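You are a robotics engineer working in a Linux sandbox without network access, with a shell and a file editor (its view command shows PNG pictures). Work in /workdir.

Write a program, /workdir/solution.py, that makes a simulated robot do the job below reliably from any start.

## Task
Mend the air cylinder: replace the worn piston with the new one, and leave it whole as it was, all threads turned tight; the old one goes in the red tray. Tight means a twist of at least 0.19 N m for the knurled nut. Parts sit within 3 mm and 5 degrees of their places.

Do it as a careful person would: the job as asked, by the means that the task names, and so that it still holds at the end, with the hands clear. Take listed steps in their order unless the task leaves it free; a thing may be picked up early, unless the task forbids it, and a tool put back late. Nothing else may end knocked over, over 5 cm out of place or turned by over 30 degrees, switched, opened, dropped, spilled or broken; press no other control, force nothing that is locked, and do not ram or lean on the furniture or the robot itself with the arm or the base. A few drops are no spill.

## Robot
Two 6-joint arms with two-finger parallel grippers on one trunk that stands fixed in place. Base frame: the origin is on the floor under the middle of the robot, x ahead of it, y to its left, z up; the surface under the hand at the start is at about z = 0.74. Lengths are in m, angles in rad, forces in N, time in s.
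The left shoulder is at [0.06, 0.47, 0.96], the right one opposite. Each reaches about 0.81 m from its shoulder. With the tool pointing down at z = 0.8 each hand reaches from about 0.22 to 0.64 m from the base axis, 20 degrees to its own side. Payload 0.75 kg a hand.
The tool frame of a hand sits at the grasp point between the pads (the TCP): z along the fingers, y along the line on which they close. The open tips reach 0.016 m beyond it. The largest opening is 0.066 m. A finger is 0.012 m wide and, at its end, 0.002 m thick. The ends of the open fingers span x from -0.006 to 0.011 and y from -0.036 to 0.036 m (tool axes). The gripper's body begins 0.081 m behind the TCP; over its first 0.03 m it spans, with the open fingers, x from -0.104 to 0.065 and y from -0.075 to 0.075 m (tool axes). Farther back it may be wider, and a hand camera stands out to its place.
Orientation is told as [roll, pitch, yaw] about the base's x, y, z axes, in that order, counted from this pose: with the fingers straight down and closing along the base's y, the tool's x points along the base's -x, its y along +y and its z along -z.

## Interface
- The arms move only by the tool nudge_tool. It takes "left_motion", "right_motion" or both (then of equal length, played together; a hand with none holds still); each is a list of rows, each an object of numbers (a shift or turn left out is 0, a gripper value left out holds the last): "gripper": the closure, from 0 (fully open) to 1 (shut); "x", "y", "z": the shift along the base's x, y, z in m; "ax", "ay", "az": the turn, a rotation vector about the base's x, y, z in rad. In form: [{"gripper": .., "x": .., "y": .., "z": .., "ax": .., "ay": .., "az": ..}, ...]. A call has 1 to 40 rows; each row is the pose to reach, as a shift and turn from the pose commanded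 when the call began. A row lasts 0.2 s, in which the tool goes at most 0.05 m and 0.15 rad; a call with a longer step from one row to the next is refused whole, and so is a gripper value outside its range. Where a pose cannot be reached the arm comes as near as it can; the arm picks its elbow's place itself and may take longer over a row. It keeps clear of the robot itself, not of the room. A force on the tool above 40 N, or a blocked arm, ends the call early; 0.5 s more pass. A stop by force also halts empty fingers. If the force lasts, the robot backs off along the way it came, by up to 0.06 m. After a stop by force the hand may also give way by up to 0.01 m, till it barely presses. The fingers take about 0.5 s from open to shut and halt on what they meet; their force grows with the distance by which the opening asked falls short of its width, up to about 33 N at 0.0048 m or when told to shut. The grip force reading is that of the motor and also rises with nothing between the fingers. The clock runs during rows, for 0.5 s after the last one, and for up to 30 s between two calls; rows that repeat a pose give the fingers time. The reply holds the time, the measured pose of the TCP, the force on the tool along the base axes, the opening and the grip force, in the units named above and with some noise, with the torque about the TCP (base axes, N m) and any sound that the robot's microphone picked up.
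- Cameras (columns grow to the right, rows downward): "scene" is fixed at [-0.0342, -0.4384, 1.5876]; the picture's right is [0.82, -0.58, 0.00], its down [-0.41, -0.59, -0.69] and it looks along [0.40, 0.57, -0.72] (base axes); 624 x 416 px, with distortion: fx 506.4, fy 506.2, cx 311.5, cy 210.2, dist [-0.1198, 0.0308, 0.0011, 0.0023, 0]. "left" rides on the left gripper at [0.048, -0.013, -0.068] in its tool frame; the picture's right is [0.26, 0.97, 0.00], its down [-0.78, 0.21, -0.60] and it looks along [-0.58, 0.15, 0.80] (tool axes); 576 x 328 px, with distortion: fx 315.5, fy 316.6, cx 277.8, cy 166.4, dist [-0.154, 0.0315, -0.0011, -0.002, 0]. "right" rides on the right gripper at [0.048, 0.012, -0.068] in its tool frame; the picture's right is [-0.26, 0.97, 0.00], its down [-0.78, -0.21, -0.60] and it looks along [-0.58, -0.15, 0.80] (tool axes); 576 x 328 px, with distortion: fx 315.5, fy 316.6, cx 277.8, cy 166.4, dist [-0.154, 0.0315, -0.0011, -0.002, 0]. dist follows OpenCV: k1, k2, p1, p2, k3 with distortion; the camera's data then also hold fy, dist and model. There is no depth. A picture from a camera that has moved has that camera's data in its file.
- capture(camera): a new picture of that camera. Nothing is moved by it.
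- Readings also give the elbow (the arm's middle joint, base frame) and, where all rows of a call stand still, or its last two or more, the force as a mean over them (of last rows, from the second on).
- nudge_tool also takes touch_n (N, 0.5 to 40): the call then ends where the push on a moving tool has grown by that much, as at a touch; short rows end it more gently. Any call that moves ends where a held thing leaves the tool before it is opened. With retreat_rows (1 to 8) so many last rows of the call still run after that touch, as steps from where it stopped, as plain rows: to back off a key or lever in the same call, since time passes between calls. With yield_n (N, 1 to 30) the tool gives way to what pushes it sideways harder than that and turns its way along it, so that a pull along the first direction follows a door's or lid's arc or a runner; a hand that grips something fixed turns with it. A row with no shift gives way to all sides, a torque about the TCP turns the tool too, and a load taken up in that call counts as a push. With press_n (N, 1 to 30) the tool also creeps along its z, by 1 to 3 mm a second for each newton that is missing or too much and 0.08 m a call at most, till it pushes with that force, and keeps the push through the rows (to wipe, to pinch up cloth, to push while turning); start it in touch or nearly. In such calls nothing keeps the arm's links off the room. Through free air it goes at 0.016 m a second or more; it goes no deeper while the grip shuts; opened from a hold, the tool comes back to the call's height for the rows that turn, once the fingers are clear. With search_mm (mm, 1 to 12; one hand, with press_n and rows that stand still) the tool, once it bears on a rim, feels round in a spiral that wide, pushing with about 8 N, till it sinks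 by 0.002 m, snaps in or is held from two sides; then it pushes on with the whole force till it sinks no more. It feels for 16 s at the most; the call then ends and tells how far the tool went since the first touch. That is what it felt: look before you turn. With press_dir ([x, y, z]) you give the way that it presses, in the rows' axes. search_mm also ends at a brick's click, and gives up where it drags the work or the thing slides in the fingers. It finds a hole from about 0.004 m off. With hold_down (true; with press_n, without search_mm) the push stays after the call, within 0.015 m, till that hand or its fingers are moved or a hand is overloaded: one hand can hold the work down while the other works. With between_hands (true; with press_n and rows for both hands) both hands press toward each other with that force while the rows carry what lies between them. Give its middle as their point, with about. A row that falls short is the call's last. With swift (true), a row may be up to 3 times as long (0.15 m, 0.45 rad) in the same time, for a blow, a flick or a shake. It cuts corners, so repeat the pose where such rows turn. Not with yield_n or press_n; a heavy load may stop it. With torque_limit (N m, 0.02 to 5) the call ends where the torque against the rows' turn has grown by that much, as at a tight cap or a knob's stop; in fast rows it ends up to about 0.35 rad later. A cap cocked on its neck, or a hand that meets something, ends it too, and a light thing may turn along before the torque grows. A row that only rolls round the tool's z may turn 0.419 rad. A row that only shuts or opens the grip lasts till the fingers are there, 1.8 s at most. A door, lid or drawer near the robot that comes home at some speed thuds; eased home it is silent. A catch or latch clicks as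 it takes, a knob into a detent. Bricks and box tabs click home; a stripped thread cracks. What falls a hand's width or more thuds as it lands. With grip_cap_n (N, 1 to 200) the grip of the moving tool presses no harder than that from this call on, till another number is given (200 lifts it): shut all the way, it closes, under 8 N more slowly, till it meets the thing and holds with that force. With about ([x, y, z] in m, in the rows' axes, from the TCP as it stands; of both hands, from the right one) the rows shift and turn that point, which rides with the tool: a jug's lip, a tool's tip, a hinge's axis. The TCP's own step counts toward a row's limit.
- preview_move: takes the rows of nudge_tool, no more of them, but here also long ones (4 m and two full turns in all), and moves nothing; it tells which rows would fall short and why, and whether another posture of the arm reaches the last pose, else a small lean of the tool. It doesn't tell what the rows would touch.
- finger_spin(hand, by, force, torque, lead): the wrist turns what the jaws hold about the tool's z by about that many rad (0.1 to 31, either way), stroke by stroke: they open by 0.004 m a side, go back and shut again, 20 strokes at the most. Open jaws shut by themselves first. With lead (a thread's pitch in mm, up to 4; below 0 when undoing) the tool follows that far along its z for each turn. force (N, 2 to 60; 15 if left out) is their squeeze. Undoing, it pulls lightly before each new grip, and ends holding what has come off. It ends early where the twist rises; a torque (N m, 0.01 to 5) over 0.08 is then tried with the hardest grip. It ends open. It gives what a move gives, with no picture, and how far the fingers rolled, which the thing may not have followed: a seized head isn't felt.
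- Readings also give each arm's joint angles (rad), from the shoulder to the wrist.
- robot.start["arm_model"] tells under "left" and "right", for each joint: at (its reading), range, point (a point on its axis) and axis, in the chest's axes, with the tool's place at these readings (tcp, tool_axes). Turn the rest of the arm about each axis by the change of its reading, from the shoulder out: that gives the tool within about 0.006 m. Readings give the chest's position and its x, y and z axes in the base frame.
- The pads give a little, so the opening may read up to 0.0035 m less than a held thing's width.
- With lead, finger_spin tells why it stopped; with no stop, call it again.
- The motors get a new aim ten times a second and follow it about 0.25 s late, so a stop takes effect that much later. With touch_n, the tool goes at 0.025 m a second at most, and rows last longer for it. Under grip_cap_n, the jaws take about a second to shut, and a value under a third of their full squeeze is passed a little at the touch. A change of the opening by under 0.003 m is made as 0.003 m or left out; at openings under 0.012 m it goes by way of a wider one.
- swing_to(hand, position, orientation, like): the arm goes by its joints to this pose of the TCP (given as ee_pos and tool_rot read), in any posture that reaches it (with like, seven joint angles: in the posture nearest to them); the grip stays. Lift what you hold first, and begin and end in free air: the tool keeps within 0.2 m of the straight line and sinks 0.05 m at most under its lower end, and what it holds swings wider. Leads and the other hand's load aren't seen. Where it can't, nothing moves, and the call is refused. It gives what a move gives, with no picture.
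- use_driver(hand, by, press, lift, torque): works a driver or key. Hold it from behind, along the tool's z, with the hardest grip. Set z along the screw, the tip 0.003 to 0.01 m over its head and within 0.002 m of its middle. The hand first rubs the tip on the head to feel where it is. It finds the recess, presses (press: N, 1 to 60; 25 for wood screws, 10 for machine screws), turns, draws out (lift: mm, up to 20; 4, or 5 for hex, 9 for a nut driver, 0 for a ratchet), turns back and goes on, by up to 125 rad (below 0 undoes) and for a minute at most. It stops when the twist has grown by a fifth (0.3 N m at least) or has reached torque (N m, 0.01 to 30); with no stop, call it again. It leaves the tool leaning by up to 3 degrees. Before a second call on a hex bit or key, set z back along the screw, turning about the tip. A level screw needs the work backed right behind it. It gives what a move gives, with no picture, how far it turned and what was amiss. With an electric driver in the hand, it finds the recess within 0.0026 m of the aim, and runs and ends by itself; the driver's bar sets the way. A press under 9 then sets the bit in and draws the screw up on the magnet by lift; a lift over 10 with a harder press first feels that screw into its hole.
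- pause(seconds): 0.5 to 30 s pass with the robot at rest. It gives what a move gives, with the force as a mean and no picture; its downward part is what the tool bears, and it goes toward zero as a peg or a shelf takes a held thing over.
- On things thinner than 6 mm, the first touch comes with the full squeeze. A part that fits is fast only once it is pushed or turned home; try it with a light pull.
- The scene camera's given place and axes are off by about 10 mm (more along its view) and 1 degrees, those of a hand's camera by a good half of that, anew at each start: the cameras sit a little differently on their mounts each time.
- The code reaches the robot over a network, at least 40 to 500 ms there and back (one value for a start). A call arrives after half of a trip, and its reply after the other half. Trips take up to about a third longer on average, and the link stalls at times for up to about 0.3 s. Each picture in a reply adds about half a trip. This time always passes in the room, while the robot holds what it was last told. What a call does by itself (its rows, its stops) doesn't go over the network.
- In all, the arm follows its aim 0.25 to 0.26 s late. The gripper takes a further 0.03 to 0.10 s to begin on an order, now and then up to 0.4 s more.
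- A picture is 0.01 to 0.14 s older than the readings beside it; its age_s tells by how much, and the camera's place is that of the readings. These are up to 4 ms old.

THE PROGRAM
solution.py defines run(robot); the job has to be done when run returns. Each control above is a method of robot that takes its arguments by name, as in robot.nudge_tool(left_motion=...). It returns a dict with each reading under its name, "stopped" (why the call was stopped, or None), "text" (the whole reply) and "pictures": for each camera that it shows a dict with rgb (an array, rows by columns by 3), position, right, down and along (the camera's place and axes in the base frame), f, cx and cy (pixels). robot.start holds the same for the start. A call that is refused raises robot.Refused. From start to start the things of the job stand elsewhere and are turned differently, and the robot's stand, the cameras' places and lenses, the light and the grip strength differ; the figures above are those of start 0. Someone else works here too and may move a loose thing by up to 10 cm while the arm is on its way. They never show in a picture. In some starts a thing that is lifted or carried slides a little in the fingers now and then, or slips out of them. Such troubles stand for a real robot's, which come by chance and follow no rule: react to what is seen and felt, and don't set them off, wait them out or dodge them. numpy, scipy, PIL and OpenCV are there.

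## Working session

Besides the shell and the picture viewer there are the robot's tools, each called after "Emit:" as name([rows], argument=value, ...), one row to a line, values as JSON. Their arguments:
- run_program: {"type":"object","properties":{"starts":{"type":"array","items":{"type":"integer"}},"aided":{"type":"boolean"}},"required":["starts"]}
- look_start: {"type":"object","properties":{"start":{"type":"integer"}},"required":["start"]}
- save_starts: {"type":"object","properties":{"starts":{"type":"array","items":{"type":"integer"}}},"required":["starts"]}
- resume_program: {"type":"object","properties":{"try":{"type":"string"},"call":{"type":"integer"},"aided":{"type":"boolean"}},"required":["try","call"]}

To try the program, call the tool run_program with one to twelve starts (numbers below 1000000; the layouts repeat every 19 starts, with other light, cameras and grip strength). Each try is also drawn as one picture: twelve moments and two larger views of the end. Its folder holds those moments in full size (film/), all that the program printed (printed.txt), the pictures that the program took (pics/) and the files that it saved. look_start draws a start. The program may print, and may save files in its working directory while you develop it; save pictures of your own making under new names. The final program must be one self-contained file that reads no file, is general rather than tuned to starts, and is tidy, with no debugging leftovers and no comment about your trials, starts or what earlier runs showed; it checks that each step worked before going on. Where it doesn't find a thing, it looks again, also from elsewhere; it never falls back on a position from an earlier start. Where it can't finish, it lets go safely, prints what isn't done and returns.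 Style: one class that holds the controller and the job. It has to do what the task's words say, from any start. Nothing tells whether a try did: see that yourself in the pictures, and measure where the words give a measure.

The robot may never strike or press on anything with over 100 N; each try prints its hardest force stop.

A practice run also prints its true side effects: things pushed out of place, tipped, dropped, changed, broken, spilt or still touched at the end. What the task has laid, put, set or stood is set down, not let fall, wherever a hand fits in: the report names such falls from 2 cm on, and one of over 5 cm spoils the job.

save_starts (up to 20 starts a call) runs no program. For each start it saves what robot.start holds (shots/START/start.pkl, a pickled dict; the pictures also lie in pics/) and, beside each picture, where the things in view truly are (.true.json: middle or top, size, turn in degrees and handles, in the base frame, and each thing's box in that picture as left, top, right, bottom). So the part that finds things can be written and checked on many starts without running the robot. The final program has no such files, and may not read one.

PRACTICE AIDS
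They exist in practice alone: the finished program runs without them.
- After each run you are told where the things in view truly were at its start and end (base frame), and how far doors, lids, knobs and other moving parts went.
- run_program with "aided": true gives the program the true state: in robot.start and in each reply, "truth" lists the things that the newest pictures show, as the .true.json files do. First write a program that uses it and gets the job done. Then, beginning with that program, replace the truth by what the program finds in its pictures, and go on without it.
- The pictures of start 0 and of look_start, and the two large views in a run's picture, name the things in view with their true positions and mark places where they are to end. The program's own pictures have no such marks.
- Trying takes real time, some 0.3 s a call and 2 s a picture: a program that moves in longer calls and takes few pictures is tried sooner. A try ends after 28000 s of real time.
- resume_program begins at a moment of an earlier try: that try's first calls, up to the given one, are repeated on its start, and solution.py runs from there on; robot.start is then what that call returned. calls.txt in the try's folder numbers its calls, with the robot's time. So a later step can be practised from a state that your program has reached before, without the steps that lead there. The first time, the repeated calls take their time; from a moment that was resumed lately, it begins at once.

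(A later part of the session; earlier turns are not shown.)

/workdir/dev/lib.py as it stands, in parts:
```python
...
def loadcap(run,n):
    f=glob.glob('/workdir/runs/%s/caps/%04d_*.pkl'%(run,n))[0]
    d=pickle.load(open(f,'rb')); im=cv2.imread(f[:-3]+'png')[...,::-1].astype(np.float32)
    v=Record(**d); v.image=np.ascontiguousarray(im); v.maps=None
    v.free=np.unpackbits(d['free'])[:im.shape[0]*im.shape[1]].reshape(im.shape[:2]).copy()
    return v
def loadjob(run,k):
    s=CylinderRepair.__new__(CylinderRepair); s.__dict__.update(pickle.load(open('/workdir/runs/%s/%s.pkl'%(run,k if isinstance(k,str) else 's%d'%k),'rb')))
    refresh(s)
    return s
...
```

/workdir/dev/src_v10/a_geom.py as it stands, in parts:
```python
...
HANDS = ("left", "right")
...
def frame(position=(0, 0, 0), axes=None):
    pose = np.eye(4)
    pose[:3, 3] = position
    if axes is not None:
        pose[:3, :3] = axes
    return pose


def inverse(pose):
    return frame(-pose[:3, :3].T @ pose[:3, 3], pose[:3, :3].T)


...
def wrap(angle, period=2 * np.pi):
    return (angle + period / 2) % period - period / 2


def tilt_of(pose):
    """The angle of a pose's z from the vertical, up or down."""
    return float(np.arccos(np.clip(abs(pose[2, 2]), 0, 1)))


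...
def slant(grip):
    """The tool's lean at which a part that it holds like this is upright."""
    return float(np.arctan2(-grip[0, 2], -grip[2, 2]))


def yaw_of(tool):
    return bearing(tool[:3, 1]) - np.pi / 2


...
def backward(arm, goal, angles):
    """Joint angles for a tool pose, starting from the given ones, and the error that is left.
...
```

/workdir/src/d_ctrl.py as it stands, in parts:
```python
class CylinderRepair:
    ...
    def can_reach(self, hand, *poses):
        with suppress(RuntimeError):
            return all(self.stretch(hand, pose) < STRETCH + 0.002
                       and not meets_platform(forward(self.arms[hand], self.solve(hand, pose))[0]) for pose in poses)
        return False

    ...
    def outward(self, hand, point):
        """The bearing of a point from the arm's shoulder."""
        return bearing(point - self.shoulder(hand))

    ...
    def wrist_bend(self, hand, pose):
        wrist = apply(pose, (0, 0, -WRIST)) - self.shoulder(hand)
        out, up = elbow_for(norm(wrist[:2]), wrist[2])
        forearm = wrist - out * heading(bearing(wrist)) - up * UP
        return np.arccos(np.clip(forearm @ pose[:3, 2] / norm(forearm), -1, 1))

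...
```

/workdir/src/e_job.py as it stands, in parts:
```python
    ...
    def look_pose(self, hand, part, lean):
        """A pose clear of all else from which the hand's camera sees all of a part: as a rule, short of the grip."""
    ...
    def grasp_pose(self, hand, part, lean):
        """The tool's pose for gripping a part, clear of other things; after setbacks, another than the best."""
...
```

Emit:
run_program(starts=[171,172,173,175,176,178,181,183,185,186,188,189], aided=true)

```text
start 171: the program ran to its end; ended at 1816 s after 838 calls; force stops 0; side effects: none; picture: runs/042_start171/film.png
truly, at the start (base frame, m): new piston middle [0.231, 0.255, 0.802], turned -117.0 degrees; cylinder head middle [0.326, -0.01, 0.839], turned -90.0 degrees; knurled nut middle [0.288, 0.028, 0.846], turned -90.0 degrees; knurled nut middle [0.364, 0.028, 0.846], turned -90.0 degrees; knurled nut middle [0.288, -0.048, 0.846], turned -90.0 degrees; knurled nut middle [0.364, -0.048, 0.846], turned -90.0 degrees; worn piston middle [0.326, -0.01, 0.832], turned -90.0 degrees; red tray top [0.376, 0.187, 0.744], turned -95.0 degrees; cylinder leaflet middle [0.635, -0.053, 0.873], turned -79.0 degrees; red tray middle [0.376, 0.187, 0.755], turned -95.0 degrees; black plug middle [0.412, 0.365, 0.746], turned -90.0 degrees; black plug middle [0.412, 0.415, 0.746], turned -90.0 degrees; black lead middle [0.288, 0.39, 0.743]; black plug middle [0.412, 0.465, 0.746], turned -90.0 degrees; black lead middle [0.288, 0.49, 0.743]; black plug middle [0.412, 0.515, 0.746], turned -90.0 degrees
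truly, at the end (base frame, m): new piston middle [0.326, -0.01, 0.832], turned -127.0 degrees; cylinder head middle [0.327, -0.01, 0.839], turned -90.0 degrees; knurled nut middle [0.288, 0.028, 0.846], turned -122.0 degrees; knurled nut middle [0.364, 0.028, 0.846], turned 42.0 degrees; knurled nut middle [0.288, -0.048, 0.846], turned -95.0 degrees; knurled nut middle [0.364, -0.048, 0.846], turned -71.0 degrees; worn piston middle [0.379, 0.188, 0.806], turned -70.0 degrees; red tray top [0.376, 0.187, 0.744], turned -95.0 degrees; black lead middle [0.288, 0.39, 0.743]; black plug middle [0.412, 0.415, 0.746], turned -90.0 degrees; black plug middle [0.412, 0.365, 0.746], turned -90.0 degrees; red tray middle [0.376, 0.187, 0.755], turned -95.0 degrees
The cylinder is mended.

start 172: the program ran to its end; ended at 2088 s after 894 calls; force stops 1, the hardest at 46 N; side effects: none; picture: runs/042_start172/film.png
truly, at the start (base frame, m): new piston middle [0.387, 0.104, 0.802], turned -128.0 degrees; cylinder head middle [0.476, -0.11, 0.839], turned -90.0 degrees; knurled nut middle [0.438, -0.072, 0.846], turned -90.0 degrees; knurled nut middle [0.514, -0.072, 0.846], turned -90.0 degrees; knurled nut middle [0.438, -0.148, 0.846], turned -90.0 degrees; knurled nut middle [0.514, -0.148, 0.846], turned -90.0 degrees; worn piston middle [0.476, -0.11, 0.832], turned -90.0 degrees; red tray top [0.547, 0.096, 0.744], turned -96.0 degrees; red tray middle [0.547, 0.096, 0.755], turned -96.0 degrees; black lead middle [0.438, 0.29, 0.743]; black plug middle [0.562, 0.265, 0.746], turned -90.0 degrees; black plug middle [0.562, 0.315, 0.746], turned -90.0 degrees; black lead middle [0.438, 0.39, 0.743]; black plug middle [0.562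, 0.365, 0.746], turned -90.0 degrees
truly, at the end (base frame, m): new piston middle [0.476, -0.11, 0.832], turned -149.0 degrees; cylinder head middle [0.476, -0.11, 0.839], turned -90.0 degrees; knurled nut middle [0.438, -0.072, 0.846], turned 94.0 degrees; knurled nut middle [0.514, -0.072, 0.846], turned -114.0 degrees; knurled nut middle [0.438, -0.148, 0.846], turned -120.0 degrees; knurled nut middle [0.514, -0.148, 0.846], turned -118.0 degrees; worn piston middle [0.548, 0.097, 0.806], turned -60.0 degrees; red tray top [0.547, 0.095, 0.744], turned -96.0 degrees; black lead middle [0.438, 0.39, 0.743]; black lead middle [0.438, 0.29, 0.743]; black plug middle [0.562, 0.415, 0.746], turned -90.0 degrees; black plug middle [0.562, 0.464, 0.746], turned -90.0 degrees; black plug middle [0.562, 0.365, 0.746], turned -90.0 degrees; black plug middle [0.562, 0.315, 0.746], turned -90.0 degrees; black plug middle [0.562, 0.265, 0.746], turned -90.0 degrees
The cylinder is mended.

start 173: the program ran to its end; ended at 1719 s after 802 calls; force stops 0; side effects: none; picture: runs/042_start173/film.png
truly, at the start (base frame, m): new piston middle [0.51, -0.178, 0.802], turned -157.0 degrees; cylinder head middle [0.376, -0.16, 0.839], turned -90.0 degrees; knurled nut middle [0.338, -0.122, 0.846], turned -90.0 degrees; knurled nut middle [0.414, -0.122, 0.846], turned -90.0 degrees; knurled nut middle [0.338, -0.198, 0.846], turned -90.0 degrees; knurled nut middle [0.414, -0.198, 0.846], turned -90.0 degrees; worn piston middle [0.376, -0.16, 0.832], turned -90.0 degrees; red tray top [0.381, 0.081, 0.744], turned -87.0 degrees; red tray middle [0.381, 0.081, 0.755], turned -87.0 degrees; black lead middle [0.338, 0.24, 0.743]; black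 plug middle [0.462, 0.215, 0.746], turned -90.0 degrees; black plug middle [0.462, 0.265, 0.746], turned -90.0 degrees; black plug middle [0.462, 0.315, 0.746], turned -90.0 degrees; black lead middle [0.338, 0.34, 0.743]; black plug middle [0.462, 0.365, 0.746], turned -90.0 degrees; cylinder leaflet middle [0.725, -0.109, 0.873], turned -90.0 degrees
truly, at the end (base frame, m): new piston middle [0.376, -0.16, 0.832], turned -145.0 degrees; cylinder head middle [0.376, -0.159, 0.839], turned -90.0 degrees; knurled nut middle [0.338, -0.122, 0.846], turned -102.0 degrees; knurled nut middle [0.414, -0.122, 0.846], turned 9.0 degrees; knurled nut middle [0.338, -0.198, 0.846], turned -111.0 degrees; knurled nut middle [0.414, -0.198, 0.846], turned -117.0 degrees; worn piston middle [0.382, 0.083, 0.806], turned -75.0 degrees; red tray top [0.381, 0.081, 0.744], turned -87.0 degrees; black lead middle [0.338, 0.34, 0.743]; black plug middle [0.462, 0.414, 0.746], turned -90.0 degrees; black plug middle [0.462, 0.365, 0.746], turned -90.0 degrees; black plug middle [0.462, 0.315, 0.746], turned -90.0 degrees; black lead middle [0.338, 0.24, 0.743]; black plug middle [0.462, 0.265, 0.746], turned -90.0 degrees; black plug middle [0.462, 0.215, 0.746], turned -90.0 degrees; yellow plug middle [0.462, 0.664, 0.746], turned -90.0 degrees
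The cylinder is mended.

start 175: the program ran to its end; ended at 2126 s after 885 calls; force stops 0; side effects: none; picture: runs/042_start175/film.png
truly, at the start (base frame, m): new piston middle [0.347, 0.23, 0.802], turned 67.0 degrees; cylinder head middle [0.426, 0.04, 0.839], turned -90.0 degrees; knurled nut middle [0.388, 0.078, 0.846], turned -90.0 degrees; knurled nut middle [0.464, 0.078, 0.846], turned -90.0 degrees; knurled nut middle [0.388, 0.002, 0.846], turned -90.0 degrees; knurled nut middle [0.464, 0.002, 0.846], turned -90.0 degrees; worn piston middle [0.426, 0.04, 0.832], turned -90.0 degrees; red tray top [0.505, 0.247, 0.744], turned -102.0 degrees; red tray middle [0.505, 0.247, 0.755], turned -102.0 degrees; black lead middle [0.388, 0.44, 0.743]; black plug middle [0.512, 0.415, 0.746], turned -90.0 degrees; black plug middle [0.512, 0.465, 0.746], turned -90.0 degrees; black lead middle [0.388, 0.54, 0.743]
truly, at the end (base frame, m): new piston middle [0.426, 0.04, 0.832], turned 57.0 degrees; cylinder head middle [0.427, 0.039, 0.839], turned -90.0 degrees; knurled nut middle [0.388, 0.078, 0.846], turned 125.0 degrees; knurled nut middle [0.464, 0.078, 0.846], turned 11.0 degrees; knurled nut middle [0.388, 0.002, 0.846], turned -179.0 degrees; knurled nut middle [0.464, 0.002, 0.846], turned -137.0 degrees; worn piston middle [0.508, 0.248, 0.806], turned -67.0 degrees; red tray top [0.505, 0.247, 0.744], turned -102.0 degrees; black lead middle [0.388, 0.44, 0.743]; black plug middle [0.512, 0.465, 0.746], turned -90.0 degrees; black plug middle [0.512, 0.415, 0.746], turned -90.0 degrees; red tray middle [0.505, 0.247, 0.755], turned -102.0 degrees
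The cylinder is mended.

start 176: the program ran to its end; ended at 1631 s after 812 calls; force stops 0; side effects: none; picture: runs/042_start176/film.png
truly, at the start (base frame, m): new piston middle [0.292, 0.015, 0.802], turned 166.0 degrees; cylinder head middle [0.376, -0.16, 0.839], turned -90.0 degrees; knurled nut middle [0.338, -0.122, 0.846], turned -90.0 degrees; knurled nut middle [0.414, -0.122, 0.846], turned -90.0 degrees; knurled nut middle [0.338, -0.198, 0.846], turned -90.0 degrees; knurled nut middle [0.414, -0.198, 0.846], turned -90.0 degrees; worn piston middle [0.376, -0.16, 0.832], turned -90.0 degrees; red tray top [0.458, 0.03, 0.744], turned -88.0 degrees; red tray middle [0.458, 0.03, 0.755], turned -88.0 degrees; black lead middle [0.338, 0.24, 0.743]; black plug middle [0.462, 0.215, 0.746], turned -90.0 degrees; black plug middle [0.462, 0.265, 0.746], turned -90.0 degrees; black plug middle [0.462, 0.315, 0.746], turned -90.0 degrees; black lead middle [0.338, 0.34, 0.743]; cylinder leaflet middle [0.725, -0.119, 0.873], turned -75.0 degrees; black plug middle [0.462, 0.365, 0.746], turned -90.0 degrees
truly, at the end (base frame, m): new piston middle [0.376, -0.16, 0.832], turned 146.0 degrees; cylinder head middle [0.376, -0.159, 0.839], turned -90.0 degrees; knurled nut middle [0.338, -0.122, 0.846], turned -114.0 degrees; knurled nut middle [0.338, -0.198, 0.846], turned -114.0 degrees; knurled nut middle [0.414, -0.198, 0.846], turned -118.0 degrees; worn piston middle [0.461, 0.027, 0.806], turned -84.0 degrees; red tray top [0.458, 0.03, 0.744], turned -88.0 degrees; black lead middle [0.338, 0.34, 0.743]; black plug middle [0.462, 0.414, 0.746], turned -90.0 degrees; black plug middle [0.462, 0.365, 0.746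], turned -90.0 degrees; black lead middle [0.338, 0.24, 0.743]; black plug middle [0.462, 0.315, 0.746], turned -90.0 degrees; black plug middle [0.462, 0.265, 0.746], turned -90.0 degrees; black plug middle [0.462, 0.215, 0.746], turned -90.0 degrees; yellow plug middle [0.462, 0.664, 0.746], turned -90.0 degrees; yellow lead middle [0.338, 0.74, 0.743]
The cylinder is mended.

start 178: the program ran to its end; ended at 1728 s after 824 calls; force stops 0; side effects: none; picture: runs/042_start178/film.png
truly, at the start (base frame, m): new piston middle [0.336, 0.238, 0.802], turned 59.0 degrees; cylinder head middle [0.426, 0.04, 0.839], turned -90.0 degrees; knurled nut middle [0.388, 0.078, 0.846], turned -90.0 degrees; knurled nut middle [0.464, 0.078, 0.846], turned -90.0 degrees; knurled nut middle [0.388, 0.002, 0.846], turned -90.0 degrees; knurled nut middle [0.464, 0.002, 0.846], turned -90.0 degrees; worn piston middle [0.426, 0.04, 0.832], turned -90.0 degrees; red tray top [0.542, 0.246, 0.744], turned -58.0 degrees; red tray middle [0.542, 0.246, 0.755], turned -58.0 degrees; black lead middle [0.388, 0.44, 0.743]; black plug middle [0.512, 0.415, 0.746], turned -90.0 degrees; black plug middle [0.512, 0.465, 0.746], turned -90.0 degrees
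truly, at the end (base frame, m): new piston middle [0.426, 0.04, 0.832], turned 50.0 degrees; cylinder head middle [0.426, 0.039, 0.839], turned -90.0 degrees; knurled nut middle [0.388, 0.078, 0.846], turned -172.0 degrees; knurled nut middle [0.464, 0.078, 0.846], turned 136.0 degrees; knurled nut middle [0.388, 0.002, 0.846], turned -118.0 degrees; knurled nut middle [0.464, 0.002, 0.846], turned 165.0 degrees; worn piston middle [0.542, 0.247, 0.806], turned -65.0 degrees; red tray top [0.542, 0.246, 0.744], turned -58.0 degrees; black lead middle [0.388, 0.44, 0.743]; black lead middle [0.388, 0.54, 0.743]; black plug middle [0.512, 0.465, 0.746], turned -90.0 degrees; black plug middle [0.512, 0.415, 0.746], turned -90.0 degrees; black plug middle [0.512, 0.515, 0.746], turned -90.0 degrees; black plug middle [0.512, 0.565, 0.746], turned -90.0 degrees; black plug middle [0.512, 0.614, 0.746], turned -90.0 degrees; red tray middle [0.542, 0.246, 0.755], turned -58.0 degrees
The cylinder is mended.

start 181: the program ran to its end; ended at 1708 s after 816 calls; force stops 0; side effects: none; picture: runs/042_start181/film.png
truly, at the start (base frame, m): new piston middle [0.323, 0.053, 0.802], turned 16.0 degrees; cylinder head middle [0.426, -0.11, 0.839], turned -90.0 degrees; knurled nut middle [0.388, -0.072, 0.846], turned -90.0 degrees; knurled nut middle [0.464, -0.072, 0.846], turned -90.0 degrees; knurled nut middle [0.388, -0.148, 0.846], turned -90.0 degrees; knurled nut middle [0.464, -0.148, 0.846], turned -90.0 degrees; worn piston middle [0.426, -0.11, 0.832], turned -90.0 degrees; red tray top [0.496, 0.083, 0.744], turned -69.0 degrees; red tray middle [0.496, 0.083, 0.755], turned -69.0 degrees; black lead middle [0.388, 0.29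, 0.743]; black plug middle [0.512, 0.265, 0.746], turned -90.0 degrees; black plug middle [0.512, 0.315, 0.746], turned -90.0 degrees; black lead middle [0.388, 0.39, 0.743]; black plug middle [0.512, 0.365, 0.746], turned -90.0 degrees; black plug middle [0.512, 0.415, 0.746], turned -90.0 degrees
truly, at the end (base frame, m): new piston middle [0.426, -0.11, 0.832], turned -3.0 degrees; cylinder head middle [0.427, -0.11, 0.839], turned -90.0 degrees; knurled nut middle [0.388, -0.072, 0.846], turned -109.0 degrees; knurled nut middle [0.464, -0.072, 0.846], turned -80.0 degrees; knurled nut middle [0.388, -0.148, 0.846], turned -111.0 degrees; knurled nut middle [0.464, -0.148, 0.846], turned -112.0 degrees; worn piston middle [0.49, 0.098, 0.806], turned -82.0 degrees; red tray top [0.496, 0.083, 0.744], turned -69.0 degrees; black lead middle [0.388, 0.39, 0.743]; black lead middle [0.388, 0.29, 0.743]; black plug middle [0.512, 0.464, 0.746], turned -90.0 degrees; black plug middle [0.512, 0.415, 0.746], turned -90.0 degrees; black plug middle [0.512, 0.365, 0.746], turned -90.0 degrees; black plug middle [0.512, 0.315, 0.746], turned -90.0 degrees; black plug middle [0.512, 0.265, 0.746], turned -90.0 degrees
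The cylinder is mended.

start 183: the program ran to its end; ended at 1793 s after 813 calls; force stops 0; side effects: none; picture: runs/042_start183/film.png
truly, at the start (base frame, m): new piston middle [0.39, 0.05, 0.802], turned -52.0 degrees; cylinder head middle [0.476, -0.11, 0.839], turned -90.0 degrees; knurled nut middle [0.438, -0.072, 0.846], turned -90.0 degrees; knurled nut middle [0.514, -0.072, 0.846], turned -90.0 degrees; knurled nut middle [0.438, -0.148, 0.846], turned -90.0 degrees; knurled nut middle [0.514, -0.148, 0.846], turned -90.0 degrees; worn piston middle [0.476, -0.11, 0.832], turned -90.0 degrees; red tray top [0.534, 0.056, 0.744], turned -89.0 degrees; black lead middle [0.438, 0.29, 0.743]; red tray middle [0.534, 0.056, 0.755], turned -89.0 degrees; black plug middle [0.562, 0.265, 0.746], turned -90.0 degrees; black lead middle [0.438, 0.39, 0.743]; black plug middle [0.562, 0.315, 0.746], turned -90.0 degrees; black plug middle [0.562, 0.365, 0.746], turned -90.0 degrees
truly, at the end (base frame, m): new piston middle [0.476, -0.11, 0.832], turned -73.0 degrees; cylinder head middle [0.476, -0.11, 0.839], turned -90.0 degrees; knurled nut middle [0.438, -0.072, 0.846], turned -128.0 degrees; knurled nut middle [0.514, -0.072, 0.846], turned -128.0 degrees; knurled nut middle [0.438, -0.148, 0.846], turned -121.0 degrees; knurled nut middle [0.514, -0.148, 0.846], turned -134.0 degrees; worn piston middle [0.535, 0.056, 0.806], turned -85.0 degrees; red tray top [0.534, 0.056, 0.744], turned -89.0 degrees; black lead middle [0.438, 0.39, 0.743]; black lead middle [0.438, 0.29, 0.743]; black plug middle [0.562, 0.415, 0.746], turned -90.0 degrees; black plug middle [0.562, 0.464, 0.746], turned -90.0 degrees; black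 plug middle [0.562, 0.365, 0.746], turned -90.0 degrees; black plug middle [0.562, 0.315, 0.746], turned -90.0 degrees; black plug middle [0.562, 0.265, 0.746], turned -90.0 degrees
The cylinder is mended.

start 185: the program ran to its end; ended at 1959 s after 949 calls; force stops 0; side effects: none; picture: runs/042_start185/film.png
truly, at the start (base frame, m): new piston middle [0.335, 0.098, 0.802], turned -177.0 degrees; cylinder head middle [0.426, -0.11, 0.839], turned -90.0 degrees; knurled nut middle [0.388, -0.072, 0.846], turned -90.0 degrees; knurled nut middle [0.464, -0.072, 0.846], turned -90.0 degrees; knurled nut middle [0.388, -0.148, 0.846], turned -90.0 degrees; knurled nut middle [0.464, -0.148, 0.846], turned -90.0 degrees; worn piston middle [0.426, -0.11, 0.832], turned -90.0 degrees; red tray top [0.494, 0.057, 0.744], turned -89.0 degrees; red tray middle [0.494, 0.057, 0.755], turned -89.0 degrees; black lead middle [0.388, 0.29, 0.743]; black plug middle [0.512, 0.265, 0.746], turned -90.0 degrees; black plug middle [0.512, 0.315, 0.746], turned -90.0 degrees; black lead middle [0.388, 0.39, 0.743]; black plug middle [0.512, 0.365, 0.746], turned -90.0 degrees
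truly, at the end (base frame, m): new piston middle [0.426, -0.11, 0.832], turned 164.0 degrees; cylinder head middle [0.427, -0.109, 0.839], turned -90.0 degrees; knurled nut middle [0.388, -0.072, 0.846], turned -2.0 degrees; knurled nut middle [0.464, -0.072, 0.846], turned -51.0 degrees; knurled nut middle [0.388, -0.148, 0.846], turned -114.0 degrees; knurled nut middle [0.464, -0.148, 0.846], turned -117.0 degrees; worn piston middle [0.497, 0.054, 0.806], turned -85.0 degrees; red tray top [0.494, 0.057, 0.744], turned -89.0 degrees; black lead middle [0.388, 0.39, 0.743]; black lead middle [0.388, 0.29, 0.743]; black plug middle [0.512, 0.415, 0.746], turned -90.0 degrees; black plug middle [0.512, 0.464, 0.746], turned -90.0 degrees; black plug middle [0.512, 0.365, 0.746], turned -90.0 degrees; black plug middle [0.512, 0.315, 0.746], turned -90.0 degrees; black plug middle [0.512, 0.265, 0.746], turned -90.0 degrees
The cylinder is mended.

start 186: the program ran to its end; ended at 1653 s after 822 calls; force stops 0; side effects: none; picture: runs/042_start186/film.png
truly, at the start (base frame, m): new piston middle [0.361, 0.038, 0.802], turned 178.0 degrees; cylinder head middle [0.426, -0.11, 0.839], turned -90.0 degrees; knurled nut middle [0.388, -0.072, 0.846], turned -90.0 degrees; knurled nut middle [0.464, -0.072, 0.846], turned -90.0 degrees; knurled nut middle [0.388, -0.148, 0.846], turned -90.0 degrees; knurled nut middle [0.464, -0.148, 0.846], turned -90.0 degrees; worn piston middle [0.426, -0.11, 0.832], turned -90.0 degrees; red tray top [0.511, 0.06, 0.744], turned -101.0 degrees; red tray middle [0.511, 0.06, 0.755], turned -101.0 degrees; black lead middle [0.388, 0.29, 0.743]; black plug middle [0.512, 0.265, 0.746], turned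 -90.0 degrees; black plug middle [0.512, 0.315, 0.746], turned -90.0 degrees; black lead middle [0.388, 0.39, 0.743]; black plug middle [0.512, 0.365, 0.746], turned -90.0 degrees; cylinder leaflet middle [0.74, -0.007, 0.873], turned -93.0 degrees
truly, at the end (base frame, m): new piston middle [0.426, -0.11, 0.832], turned 158.0 degrees; cylinder head middle [0.427, -0.11, 0.839], turned -90.0 degrees; knurled nut middle [0.388, -0.072, 0.846], turned -125.0 degrees; knurled nut middle [0.464, -0.072, 0.846], turned -113.0 degrees; knurled nut middle [0.388, -0.148, 0.846], turned -29.0 degrees; knurled nut middle [0.464, -0.148, 0.846], turned -116.0 degrees; worn piston middle [0.515, 0.057, 0.806], turned -86.0 degrees; red tray top [0.511, 0.06, 0.744], turned -101.0 degrees; black lead middle [0.388, 0.39, 0.743]; black lead middle [0.388, 0.29, 0.743]; black plug middle [0.512, 0.464, 0.746], turned -90.0 degrees; black plug middle [0.512, 0.415, 0.746], turned -90.0 degrees; black plug middle [0.512, 0.365, 0.746], turned -90.0 degrees; black plug middle [0.512, 0.315, 0.746], turned -90.0 degrees; black plug middle [0.512, 0.265, 0.746], turned -90.0 degrees
The cylinder is mended.

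start 188: the program ran to its end; ended at 2005 s after 972 calls; force stops 0; side effects: none; picture: runs/042_start188/film.png
truly, at the start (base frame, m): new piston middle [0.509, -0.154, 0.802], turned 157.0 degrees; cylinder head middle [0.376, -0.06, 0.839], turned -90.0 degrees; knurled nut middle [0.338, -0.022, 0.846], turned -90.0 degrees; knurled nut middle [0.414, -0.022, 0.846], turned -90.0 degrees; knurled nut middle [0.338, -0.098, 0.846], turned -90.0 degrees; knurled nut middle [0.414, -0.098, 0.846], turned -90.0 degrees; worn piston middle [0.376, -0.06, 0.832], turned -90.0 degrees; red tray top [0.373, 0.178, 0.744], turned -58.0 degrees; red tray middle [0.373, 0.178, 0.755], turned -58.0 degrees; black lead middle [0.338, 0.34, 0.743]; black plug middle [0.462, 0.315, 0.746], turned -90.0 degrees; black plug middle [0.462, 0.365, 0.746], turned -90.0 degrees; black plug middle [0.462, 0.415, 0.746], turned -90.0 degrees; cylinder leaflet middle [0.724, -0.035, 0.873], turned -96.0 degrees; black lead middle [0.338, 0.44, 0.743]
truly, at the end (base frame, m): new piston middle [0.376, -0.06, 0.832], turned 174.0 degrees; cylinder head middle [0.376, -0.06, 0.839], turned -90.0 degrees; knurled nut middle [0.338, -0.022, 0.846], turned -152.0 degrees; knurled nut middle [0.414, -0.022, 0.846], turned 92.0 degrees; knurled nut middle [0.338, -0.098, 0.846], turned -132.0 degrees; knurled nut middle [0.414, -0.098, 0.846], turned 17.0 degrees; worn piston middle [0.374, 0.179, 0.806], turned -59.0 degrees; red tray top [0.373, 0.178, 0.744], turned -58.0 degrees; black lead middle [0.338, 0.44, 0.743]; black lead middle [0.338, 0.34, 0.743]; black plug middle [0.462, 0.465, 0.746], turned -90.0 degrees; black plug middle [0.462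, 0.415, 0.746], turned -90.0 degrees; black plug middle [0.462, 0.514, 0.746], turned -90.0 degrees; black plug middle [0.462, 0.365, 0.746], turned -90.0 degrees; black plug middle [0.462, 0.315, 0.746], turned -90.0 degrees; red tray middle [0.373, 0.178, 0.755], turned -58.0 degrees
The cylinder is mended.

start 189: the program ran to its end; ended at 395 s after 161 calls; force stops 0; side effects: none; picture: runs/042_start189/film.png
truly, at the start (base frame, m): new piston middle [0.573, -0.095, 0.802], turned 171.0 degrees; cylinder head middle [0.426, -0.06, 0.839], turned -90.0 degrees; knurled nut middle [0.388, -0.022, 0.846], turned -90.0 degrees; knurled nut middle [0.464, -0.022, 0.846], turned -90.0 degrees; knurled nut middle [0.388, -0.098, 0.846], turned -90.0 degrees; knurled nut middle [0.464, -0.098, 0.846], turned -90.0 degrees; worn piston middle [0.426, -0.06, 0.832], turned -90.0 degrees; red tray top [0.529, 0.162, 0.744], turned -92.0 degrees; red tray middle [0.529, 0.162, 0.755], turned -92.0 degrees; black lead middle [0.388, 0.34, 0.743]
truly, at the end (base frame, m): new piston middle [0.573, -0.095, 0.802], turned 171.0 degrees; cylinder head middle [0.426, -0.06, 0.839], turned -90.0 degrees; knurled nut middle [0.388, -0.022, 0.846], turned -90.0 degrees; knurled nut middle [0.464, -0.022, 0.846], turned -90.0 degrees; knurled nut middle [0.286, -0.061, 0.752], turned -2.0 degrees; knurled nut middle [0.464, -0.098, 0.846], turned -90.0 degrees; worn piston middle [0.426, -0.06, 0.832], turned -90.0 degrees; red tray top [0.529, 0.162, 0.744], turned -92.0 degrees; black lead middle [0.388, 0.44, 0.743]; black lead middle [0.388, 0.34, 0.743]; black plug middle [0.512, 0.315, 0.746], turned -90.0 degrees
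Stopped because a pose is out of the right arm's reach. Not done: taking off the nuts, lifting off the head, putting the worn piston in the tray, fitting the new piston, fitting the head, running on the nuts, tightening the nuts.
```

```bash
cd /workdir; sed -n '/taking off the nuts/,$p' runs/042_start189/dev.log | sed 's/\[(.*)\] //' | cut -c1-190 | sed -n '8,45p'; echo; for s in 171 172 173 175 176 178 181 183 185 186 188; do echo "--- $s"; grep '^!!' runs/042_start$s/dev.log | sed 's/; the commanded pose is now the measured one//' | cut -c1-170; done
```

```text
  #83 r stroke -2.9 h=4.6 pos -0.4 -0.2 24.4 | tilt 0.00 q7 -2.89 | lag 1 4 1 -3 -3 -6 | F -3.1 -3.8 5.4 Mz -0.02 | open 0.0238 33.2
  #87 r stroke -2.9 h=5.8 pos 0.0 0.1 24.9 | tilt 0.00 q7 -2.89 | lag 1 5 1 -2 -1 -10 | F -0.7 -0.7 -0.8 Mz -0.05 | open 0.0238 32.9
  #91 r stroke -2.9 h=6.9 pos 0.5 0.2 26.0 | tilt 0.00 q7 -2.89 | lag 1 5 2 -2 0 -5 | F 0.9 0.4 -0.9 Mz -0.01 | open 0.0237 33.2
  #95 r stroke -2.9 h=7.5 pos 0.4 0.0 25.7 | tilt 0.00 q7 -2.90 | lag 2 4 0 -4 3 -4 | F 0.7 0.5 -0.4 Mz 0.0 | open 0.0234 33.2
  #96 r rise 0.015 pos -1.8 -0.4 14.0 | tilt 0.00 q7 -2.90 | lag -2 -1 -8 -1 2 0 | F -1.4 -2.3 -0.4 Mz -0.02 | open 0.0234 33.0
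!! #97 t=233.7 nudge_tool | heard: thud / stopped in row 9 (right hand): the held thing left the tool; the commanded pose is now the measured one
!! RECOVER the nut slipped out of the fingers | persist attempt pick move follow follow send
 #105 near nut None NONE err [ 69.5 -68.8   0.5] tilt 0.0/180
 #105 scan right nut [] [-104.6  -34.4  -98. ] err [ 2.4 -3.4  0.5] tilt 0.0/180
 #109 near nut [-106.5  -32.8  -80.4] err [ 0.5 -1.7  1.1] tilt 179.7/180
 #111 near nut [-106.6  -32.7  -80.3] err [ 0.4 -1.7  1.2] tilt 179.8/180
 #111 located nut right lean 0.00 [-106.5  -32.8  -80.4]
  #114 r rise 0.032 pos -1.3 -0.7 30.1 | tilt 0.59 q7 1.33 | lag 0 -4 1 26 -4 -26 | F 1.3 -1.0 -1.3 Mz 0.01 | open 0.0233 33.1
  #115 grip nut 0.87 65 7 contact [ 1.4  0.1 13. ] axis [-0.558  0.005] at [-107.3  -33.2  -49.4] err [-0.4 -2.2  1.1] tilt 179.3/179 F [1.3, -1.0, -1.3]
 #117 set_down nut [-119.   -58.7  -98. ] clear 50.3
!! #120 t=289.9 nudge_tool | heard: thud / stopped in row 12 (right hand): the held thing left the tool; the commanded pose is now the measured one
!! RECOVER the nut slipped out of the fingers | persist attempt put_aside set_down set_down travel cross roll send
 #128 near nut None NONE err [ 13.6 -44.6  -3.5] tilt 0.0/90
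 #128 scan right nut [] None 
 #132 scan right nut [] [-119.    -3.7  -98. ] err [-1.  -3.7 -3.5] tilt 0.0/90
 #138 near nut [-122.4    6.1  -85.8] err [-1.1 -1.8  0.1] tilt 90.7/90
 #143 near nut [-121.3    5.9  -85.6] err [ 0.  -1.9  0.4] tilt 90.0/90
 #143 located nut left lean 0.00 [-122.4    6.1  -85.8]
  #146 l rise 0.032 pos -0.0 0.1 28.6 | tilt 0.35 q7 -0.11 | lag 0 -10 3 -2 1 0 | F 2.2 -6.8 -1.3 Mz 0.0 | open 0.0237 33.3
  #147 grip nut 0.50 38 19 contact [ 1.4 -0.  11. ] axis [-0.999 -0.006] at [-122.1    3.8  -56.5] err [-0.6 -2.   0. ] tilt 93.1/90 F [2.2, -6.8, -1.3]
 #149 set_down nut [-139.     1.3  -98. ] clear 70.4
  #154 grip nut 0.49 38 19 contact [ 1.1 -0.1 11.4] axis [-0.999 -0.003] at [-139.    -9.9  -50.6] err [-0.8 -1.4 -0.4] tilt 89.1/86 F [-1.3, 4.3, 0.0]
  #155 l release z=-0.3 tip 1.57 pos 299.3 -50.2 763.4 | tilt 0.04 q7 -2.69 | lag -2 6 2 2 -1 3 | F 1.0 -2.6 6.8 Mz 0.03 | open 0.0237 33.0
!! RECOVER a pose is out of the right arm's reach | persist attempt locate locate travel cross solve
!! RECOVER a pose is out of the right arm's reach | persist attempt locate locate travel cross solve
!! RECOVER a pose is out of the right arm's reach | persist attempt locate locate travel cross solve
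!! RECOVER a pose is out of the right arm's reach | persist attempt locate locate travel cross solve
!! RECOVER a pose is out of the right arm's reach | persist attempt locate locate travel cross solve
!! RECOVER a pose is out of the right arm's reach | persist attempt locate locate travel cross solve
!! RECOVER a pose is out of the right arm's reach | persist attempt locate locate travel cross solve
!! RECOVER a pose is out of the right arm's reach | persist attempt locate locate travel cross solve
!! RECOVER a pose is out of the right arm's reach | persist attempt locate locate travel cross solve
!! RECOVER a pose is out of the right arm's reach | run g remove_nuts take_off bring persist

--- 171
--- 172
!! #123 t=324.6 nudge_tool | stopped in row 3 (right hand): the force on the tool passed its limit at 46 N (the readings are from after the stop)
!! RECOVER the right arm was held up | persist attempt put_aside set_down set_down travel cross move follow follow
!! #132 t=340.9 nudge_tool | stopped in row 5 (right hand): the held thing left the tool
--- 173
--- 175
--- 176
--- 178
--- 181
!! #285 t=703.3 nudge_tool | stopped in row 15 (right hand): the held thing left the tool
!! RECOVER the worn piston slipped out of the fingers | persist attempt pick rise rise move follow follow send
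--- 183
--- 185
!! #192 t=478.8 nudge_tool | heard: thud / stopped in row 10 (right hand): the held thing left the tool
!! RECOVER the nut slipped out of the fingers | persist attempt pick move follow follow send
!! #456 t=1082.1 nudge_tool | heard: thud / stopped in row 5 (right hand): the held thing left the tool
!! RECOVER the nut slipped out of the fingers | persist attempt run_on travel cross move follow follow send
!! #461 t=1090.7 nudge_tool | right hand out of reach, approached as far as the arm can: row 8 (row 8: the arm can't take that pose from this posture; short by 0.016 m an
!! RECOVER the right arm was held up | persist attempt locate locate travel cross move follow follow
!! RECOVER the fingers missed the nut | persist attempt pick
--- 186
!! #372 t=870.4 nudge_tool | stopped in row 6 (right hand): the held thing left the tool
!! RECOVER the nut slipped out of the fingers | persist attempt pick rise rise move follow follow send
--- 188
!! #151 t=361.7 nudge_tool | heard: thud / stopped in row 9 (right hand): the held thing left the tool
!! RECOVER the nut slipped out of the fingers | persist attempt put_aside set_down set_down travel cross roll send
!! RECOVER the fingers missed the nut | persist attempt pick
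!! RECOVER the fingers missed the nut | persist attempt pick
!! #227 t=552.2 nudge_tool | stopped in row 3 (left hand): the held thing left the tool
!! RECOVER the nut slipped out of the fingers | persist attempt pick rise rise move follow follow send
!! RECOVER the fingers missed the nut | persist attempt pick
!! RECOVER the fingers missed the nut | persist attempt pick
```

```bash
cd /workdir; sed -n '/#11[0-9] /,/#14[0-9] /p' runs/042_start172/dev.log | sed 's/\[(.*)\] //' | cut -c1-200 | head -16; echo; sed -n '/#151 /,/#3[0-9][0-9] .*located/p' runs/042_start188/dev.log | sed 's/\[(.*)\] //' | cut -c1-170 | head -64
```

```text
  #113 sight right False 0.93 55 1.5 2.1 1.2 1.5 -1.4 -1.6
 #113 near nut [39.9 40.3  0.9] err [1.9 2.3 1.4] tilt 0.1/0
 #113 located nut right lean 0.10 [ -57.5 -115.2  -98. ]
  #116 r rise 0.030 pos -1.6 -1.1 2.2 | tilt 0.11 q7 0.45 | lag 0 -33 -33 0 33 3 | F 15.3 12.8 -3.6 Mz 0.02 | open 0.0234 32.7
  #117 grip nut 0.70 42 19 contact [2.3 0.  8.2] axis [-0.103  0.005] at [38.3 38.9  0.8] err [0.2 0.8 1.3] tilt 0.6/0 F [15.3, 12.8, -3.6]
 #119 set_down nut [ -67.5 -125.2  -98. ] clear 38.3
!! #123 t=324.6 nudge_tool | stopped in row 3 (right hand): the force on the tool passed its limit at 46 N (the readings are from after the stop); the commanded pose is now the measured one
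!! RECOVER the right arm was held up | persist attempt put_aside set_down set_down travel cross move follow follow
  #125 r rise 0.010 pos 0.3 0.4 0.3 | tilt 0.10 q7 -1.69 | lag 0 -17 7 0 5 -2 | F 3.6 2.5 -16.2 Mz 0.01 | open 0.0234 33.1
  #126 grip nut 0.48 30 19 contact [ 1.1 -0.3  6.4] axis [-0.023 -0.008] at [40.8 39.1  3.7] err [1.9 1.  3.1] tilt 5.9/0 F [3.6, 2.5, -16.2]
 #128 set_down nut [  92.5 -125.2  -98. ] clear 41.1
!! #132 t=340.9 nudge_tool | stopped in row 5 (right hand): the held thing left the tool; the commanded pose is now the measured one
 #141 near nut None NONE err [ 57.9  29.4 -97.5] tilt 0.0/0

!! #151 t=361.7 nudge_tool | heard: thud / stopped in row 9 (right hand): the held thing left the tool; the commanded pose is now the measured one
!! RECOVER the nut slipped out of the fingers | persist attempt put_aside set_down set_down travel cross roll send
 #161 near nut None NONE err [-46.7 -53.5   0.5] tilt 0.0/180
 #161 scan left nut [] [ 82.9 160.1 -98. ] err [-4.1 -0.9  0.5] tilt 0.0/180
 #165 near nut [ 88.1 160.9 -80.9] err [ 1.1 -0.1  0.6] tilt 180.0/180
 #170 near nut [ 87.6 160.9 -81.3] err [ 0.6 -0.1  0.2] tilt 179.9/180
 #170 located nut left lean 0.00 [ 88.1 160.9 -80.9]
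  #173 l rise 0.032 pos -0.6 1.0 29.6 | tilt 0.34 q7 -2.79 | lag 0 -6 0 2 -3 3 | F 0.9 -1.3 -1.6 Mz 0.01 | open 0.0236 33.0
  #174 grip nut 0.69 52 19 contact [ 1.3 -0.  12.1] axis [-0.341  0.009] at [ 87.9 162.7 -50.7] err [ 0.8 -0.3  0.8] tilt 179.4/180 F [0.9, -1.3, -1.6]
 #176 set_down nut [ 97.9 295.1 -98. ] clear 31.5
  #181 grip nut 0.72 53 19 contact [ 1.4 -0.1 12. ] axis [-0.342  0.016] at [ 98.7 295.  -45.3] err [0.8 0.1 0.2] tilt 179.2/179 F [1.4, -0.9, 0.0]
  #182 l release z=0.6 tip 3.13 pos 496.0 236.9 757.2 | tilt 0.35 q7 -0.02 | lag 1 5 6 0 -6 0 | F 0.1 1.2 -0.1 Mz -0.02 | open 0.0236 32.9
 #188 near nut [ 99.1 295.3 -80.9] err [1.1 0.4 0.6] tilt 179.9/180
 #188 located nut left lean 0.00 [ 99.1 294.5 -80.2]
  #191 l rise 0.032 pos -0.5 0.4 27.5 | tilt 0.62 q7 -0.66 | lag 0 -8 -4 3 9 -4 | F 5.8 -2.4 -1.8 Mz -0.02 | open 0.0239 33.6
  #192 grip nut 0.71 53 19 contact [ 0.9  0.1 15.5] axis [-0.546  0.013] at [ 99.1 295.6 -53.9] err [ 0.7  0.6 -0.4] tilt 177.7/180 F [5.8, -2.4, -1.8]
 #194 set_down nut [ 87.9 315.1 -98. ] clear 32.2
  #199 grip nut 0.77 59 7 contact [ 0.7  0.2 16.3] axis [-0.541  0.014] at [ 78.7 311.1 -48. ] err [ 1.9  0.2 -0.1] tilt 104.4/102 F [-0.7, -0.6, -0.2]
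  #200 l release z=-0.3 tip 1.82 pos 472.1 254.8 765.2 | tilt 0.75 q7 -2.29 | lag 3 7 -2 3 3 1 | F 0.6 1.0 2.1 Mz -0.05 | open 0.0239 33.7
 #207 near nut [ 74.5 311.4 -85.9] err [0.8 0.8 0.1] tilt 90.1/90
 #207 located nut left lean 0.00 [ 79.5 309.7 -82.3]
!! RECOVER the fingers missed the nut | persist attempt pick
 #214 near nut [ 74.5 311.2 -86. ] err [ 0.8  0.5 -0. ] tilt 90.2/90
 #214 located nut left lean 0.00 [ 74.5 311.4 -85.9]
!! RECOVER the fingers missed the nut | persist attempt pick
 #224 near nut [ 73.6 311.  -86.1] err [ 0.   0.2 -0.1] tilt 90.1/90
 #224 located nut left lean 0.00 [ 74.5 311.2 -86. ]
!! #227 t=552.2 nudge_tool | stopped in row 3 (left hand): the held thing left the tool; the commanded pose is now the measured one
!! RECOVER the nut slipped out of the fingers | persist attempt pick rise rise move follow follow send
 #236 near nut None NONE err [-46.1  63.3  -3.5] tilt 0.0/90
 #236 scan left nut [] None 
 #240 scan left nut [] [127.9 240.1 -98. ] err [ 2.9  1.1 -3.5] tilt 0.0/90
 #243 near nut [118.6 234.4 -86. ] err [ 1.  -0.4 -0. ] tilt 90.1/90
 #247 near nut [118.3 234.8 -85.8] err [ 0.7 -0.   0.2] tilt 89.9/90
 #247 located nut left lean 0.00 [118.6 234.4 -86. ]
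  #250 l rise 0.032 pos -0.5 0.2 25.6 | tilt 0.36 q7 -0.94 | lag 0 -16 4 0 2 -4 | F 4.7 -3.4 -1.1 Mz -0.05 | open 0.0232 33.1
  #251 grip nut 0.68 51 19 contact [ 2.2 -0.2  5.3] axis [-0.935 -0.   ] at [117.9 234.9 -60.1] err [ 1.3  0.  -1. ] tilt 89.7/90 F [4.7, -3.4, -1.1]
 #253 set_down nut [ 97.9 295.1 -98. ] clear 32.0
  #257 grip nut 0.69 51 19 contact [ 2.2 -0.2  5.3] axis [-0.935 -0.003] at [ 88.  290.  -52.8] err [ 1.6 -0.   0.2] tilt 90.1/91 F [2.4, -1.1, 0.3]
  #258 l release z=-0.2 tip 1.57 pos 491.6 243.6 756.2 | tilt 0.37 q7 -0.78 | lag 0 7 -3 5 -10 0 | F -2.9 1.7 1.1 Mz -0.02 | open 0.0232 32.6
 #262 near nut [ 85.6 292.3 -86.1] err [ 1.1  1.3 -0.1] tilt 90.0/90
 #262 located nut left lean 0.00 [ 85.8 291.5 -85.9]
!! RECOVER the fingers missed the nut | persist attempt pick
 #269 near nut [ 85.  292.2 -85.8] err [0.5 1.2 0.2] tilt 90.1/90
 #269 located nut left lean 0.00 [ 85.6 292.3 -86.1]
!! RECOVER the fingers missed the nut | persist attempt pick
 #279 near nut [ 84.3 291.8 -86.2] err [-0.   0.5 -0.2] tilt 90.0/90
 #279 located nut left lean 0.00 [ 85.  292.2 -85.8]
  #282 l rise 0.032 pos -1.5 0.3 28.8 | tilt 0.63 q7 2.42 | lag -1 -5 -6 0 5 -5 | F -0.8 0.3 -1.5 Mz 0.03 | open 0.0232 32.9
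  #283 grip nut 0.70 43 19 contact [5.1 0.1 3.9] axis [0.808 0.004] at [ 83.2 292.9 -57. ] err [-0.   0.5  0. ] tilt 90.0/90 F [-0.8, 0.3, -1.5]
 #285 set_down nut [ 87.9 315.1 -98. ] clear 31.9
  #290 grip nut 0.69 42 19 contact [5.4 0.1 3.3] axis [0.805 0.009] at [ 90.3 315.  -61.3] err [ 1.8  1.1 -0.2] tilt 17.6/18 F [-2.0, 0.4, -0.4]
  #291 l release z=1.8 tip 0.31 pos 485.0 259.7 754.6 | tilt 0.63 q7 -0.40 | lag 0 7 0 -4 -14 3 | F -7.1 2.8 7.5 Mz 0.07 | open 0.0232 32.8
 #297 near nut [ 90.3 314.6 -98.5] err [ 1.3  0.6 -1. ] tilt 0.1/0
 #297 located nut left lean 0.00 [ 90.  314.8 -93.9]
  #301 sight left True 0.83 308 0.3 -0.4 0.1 1.6 2.6 -1.3
 #301 near nut [-37.9  37.8  -0.6] err [ 0.2 -0.2 -0.1] tilt 0.1/0
 #301 located nut left lean 0.00 [ 17.9 115.1 -98. ]
```

```bash
cd /workdir; sed -n '/#456 /,/#5[0-9][0-9] .*located/p' runs/042_start185/dev.log | sed 's/\[(.*)\] //' | cut -c1-250 | head -24; cat > /tmp/t.py <<'E'
exec(open('/workdir/dev/lib.py').read())
s=loadjob('042_start189','l143'); v=loadcap('042_start189',154); p=s.parts[0]
a=s.arms['left']; a.part=p; a.grip=v.grips['left']; place=frame(s.cylinder[:3,3]+(-.139,.0013,-.098))
print(v.parts[0][0].round(3))
P=v.parts[0][0].copy(); P[:3,3]=place[:3,3]+(0,-.0112,.012); p.pose=P; a.part=None; p.dropped=False
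for h in HANDS:
    for sb in (0,2,4):
        s.arms[h].setbacks=sb
        g=s.grasp_pose(h,p,0.); l=s.look_pose(h,p,0.)
        print(h,sb,'grasp',s.can_reach(h,g),'yaw %.2f tilt %.2f slant %.2f'%(wrap(yaw_of(g)-s.outward(h,g[:3,3])),tilt_of(g),slant(inverse(g)@p.pose)),'look',s.can_reach(h,l),l[:3,3],'bend %.2f'%s.wrist_bend(h,l),backward(s.arms[h],l,s.arms[h].angles))
print(s.arms['right'].limits)
E
python3 /tmp/t.py
```

```text
!! #456 t=1082.1 nudge_tool | heard: thud / stopped in row 5 (right hand): the held thing left the tool; the commanded pose is now the measured one
!! RECOVER the nut slipped out of the fingers | persist attempt run_on travel cross move follow follow send
!! #461 t=1090.7 nudge_tool | right hand out of reach, approached as far as the arm can: row 8 (row 8: the arm can't take that pose from this posture; short by 0.016 m and 0.07 rad)
!! RECOVER the right arm was held up | persist attempt locate locate travel cross move follow follow
  #470 sight right True 0.76 269 -0.5 -1.2 -0.7 -1.4 4.8 -0.7
 #470 near nut None NONE err [-6.8 39.5 -0.5] tilt 0.0/0
 #470 scan right nut [] [-89.9 -63.8 -98. ] err [-9.9 -1.8 -0.5] tilt 0.0/0
 #474 near nut [-79.6 -62.5 -97.6] err [ 0.4 -0.5 -0.1] tilt 0.1/0
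 #474 located nut right lean 0.00 [-89.9 -63.8 -98. ]
  #477 r rise 0.030 pos -0.9 0.3 27.6 | tilt 0.61 q7 2.17 | lag -1 -9 4 -4 1 -4 | F 0.6 1.6 -2.4 Mz 0.0 | open 0.0234 32.7
  #478 grip nut 0.72 52 19 contact [ 2.2 -0.2  7.2] axis [-0.581  0.   ] at [-81.1 -60.7 -69.6] err [-0.  -1.7  0.9] tilt 0.6/0 F [0.6, 1.6, -2.4]
 #480 set_down nut [ -50.5 -139.4  -98. ] clear 54.7
  #485 grip nut 0.76 54 7 contact [ 2.4 -0.   7. ] axis [-0.584 -0.004] at [ -52.6 -139.4  -64.5] err [ 0.4 -1.4  1. ] tilt 0.5/0 F [-0.5, -0.2, 0.0]
  #486 r release z=1.0 tip 0.01 pos 399.8 -250.9 759.6 | tilt 0.63 q7 0.02 | lag 1 10 -2 -5 3 1 | F -4.2 -2.6 8.1 Mz 0.02 | open 0.0234 32.7
 #492 near nut [ -48.2 -138.7  -97.8] err [ 1.8 -0.7 -0.3] tilt 0.1/0
 #492 located nut right lean 0.00 home
  #495 r rise 0.030 pos -0.6 0.3 28.6 | tilt 0.00 q7 0.02 | lag 0 -5 -2 -4 4 7 | F -0.2 -0.2 -1.6 Mz 0.01 | open 0.0234 33.0
  #496 grip nut 0.75 46 7 contact [3.5 0.  5. ] axis [-0.005  0.01 ] at [ -49.  -138.1  -68.2] err [ 1.  -1.   0.3] tilt 0.5/0 F [-0.2, -0.2, -1.6]
  #500 grip nut 0.79 48 7 contact [3.6 0.  4.9] axis [-0.005  0.012] at [ 37.4 106.8  37. ] err [-0.3  0.9  1.4] tilt 7.8/8 F [-4.0, -3.3, -0.6]
  #500 sight right False 0.00 0 0.0 0.0 0.0 0.0 0.0 0.0
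  #502 grip nut 0.75 46 7 contact [ 3.5 -0.   5.1] axis [0.014 0.014] at [37.3 38.5 18.6] err [0.2 0.4 1.1] tilt 1.1/1 F [2.8, 2.3, 0.0]
  #502 sight right False 0.84 53 0.2 0.5 1.0 1.6 -3.7 1.0
  pass_rim 0.014 0.007500000000000001
  #504 r rim 6 part [-0.  -0.1  8.2] pos -0.0 -0.2 1.7 | tilt 0.02 q7 0.02 | lag 1 8 -2 -1 0 -2 | F 0.4 -1.3 1.9 Mz -0.03 | open 0.0234 33.0
[[ 0.339 -0.94   0.029  0.3  ]
 [-0.008  0.028  1.    -0.062]
 [-0.941 -0.34   0.002  0.788]
 [ 0.     0.     0.     1.   ]]
left 0 grasp True yaw -0.45 tilt 0.75 slant -0.82 look True [ 0.3012 -0.0168  0.7918] bend 0.41 (array([0.9609, 0.6509, 1.7669, 1.3872, 0.4258, 1.8686]), 5.841694093806145e-08)
left 2 grasp True yaw 2.69 tilt 0.62 slant 0.95 look True [ 0.3012 -0.0173  0.7922] bend 0.42 (array([ 0.9881,  0.649 ,  1.6902,  0.9204,  0.433 , -1.7491]), 8.960356279401285e-09)
left 4 grasp True yaw -0.45 tilt 0.62 slant -0.95 look True [ 0.3011 -0.0222  0.7957] bend 0.43 (array([0.9948, 0.6506, 1.6703, 0.8844, 0.4408, 1.3483]), 3.8628837084576504e-11)
right 0 grasp True yaw 0.46 tilt 0.62 slant 0.95 look False [ 0.3012 -0.0173  0.7922] bend 1.97 (array([ 1.1657,  1.2217,  0.3294, -0.2413,  2.0272, -0.4173]), 0.0841442932978512)
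right 2 grasp True yaw -2.68 tilt 0.62 slant -0.95 look False [ 0.3011 -0.0222  0.7957] bend 1.99 (array([ 1.1621,  1.2217,  0.23  , -0.2606,  2.1579,  2.6814]), 0.09309543409749906)
right 4 grasp True yaw 0.46 tilt 0.35 slant 1.22 look True [ 0.3009 -0.0292  0.7994] bend 1.52 (array([ 1.1261,  0.9613,  0.9355, -0.1392,  1.5679, -0.3933]), 8.582045511377664e-09)
[[-3.0543 -1.8151  0.23   -3.0543 -1.8326 -3.0543]
 [ 3.0543  1.2217  3.1067  3.0543  2.1991  3.0543]]
```

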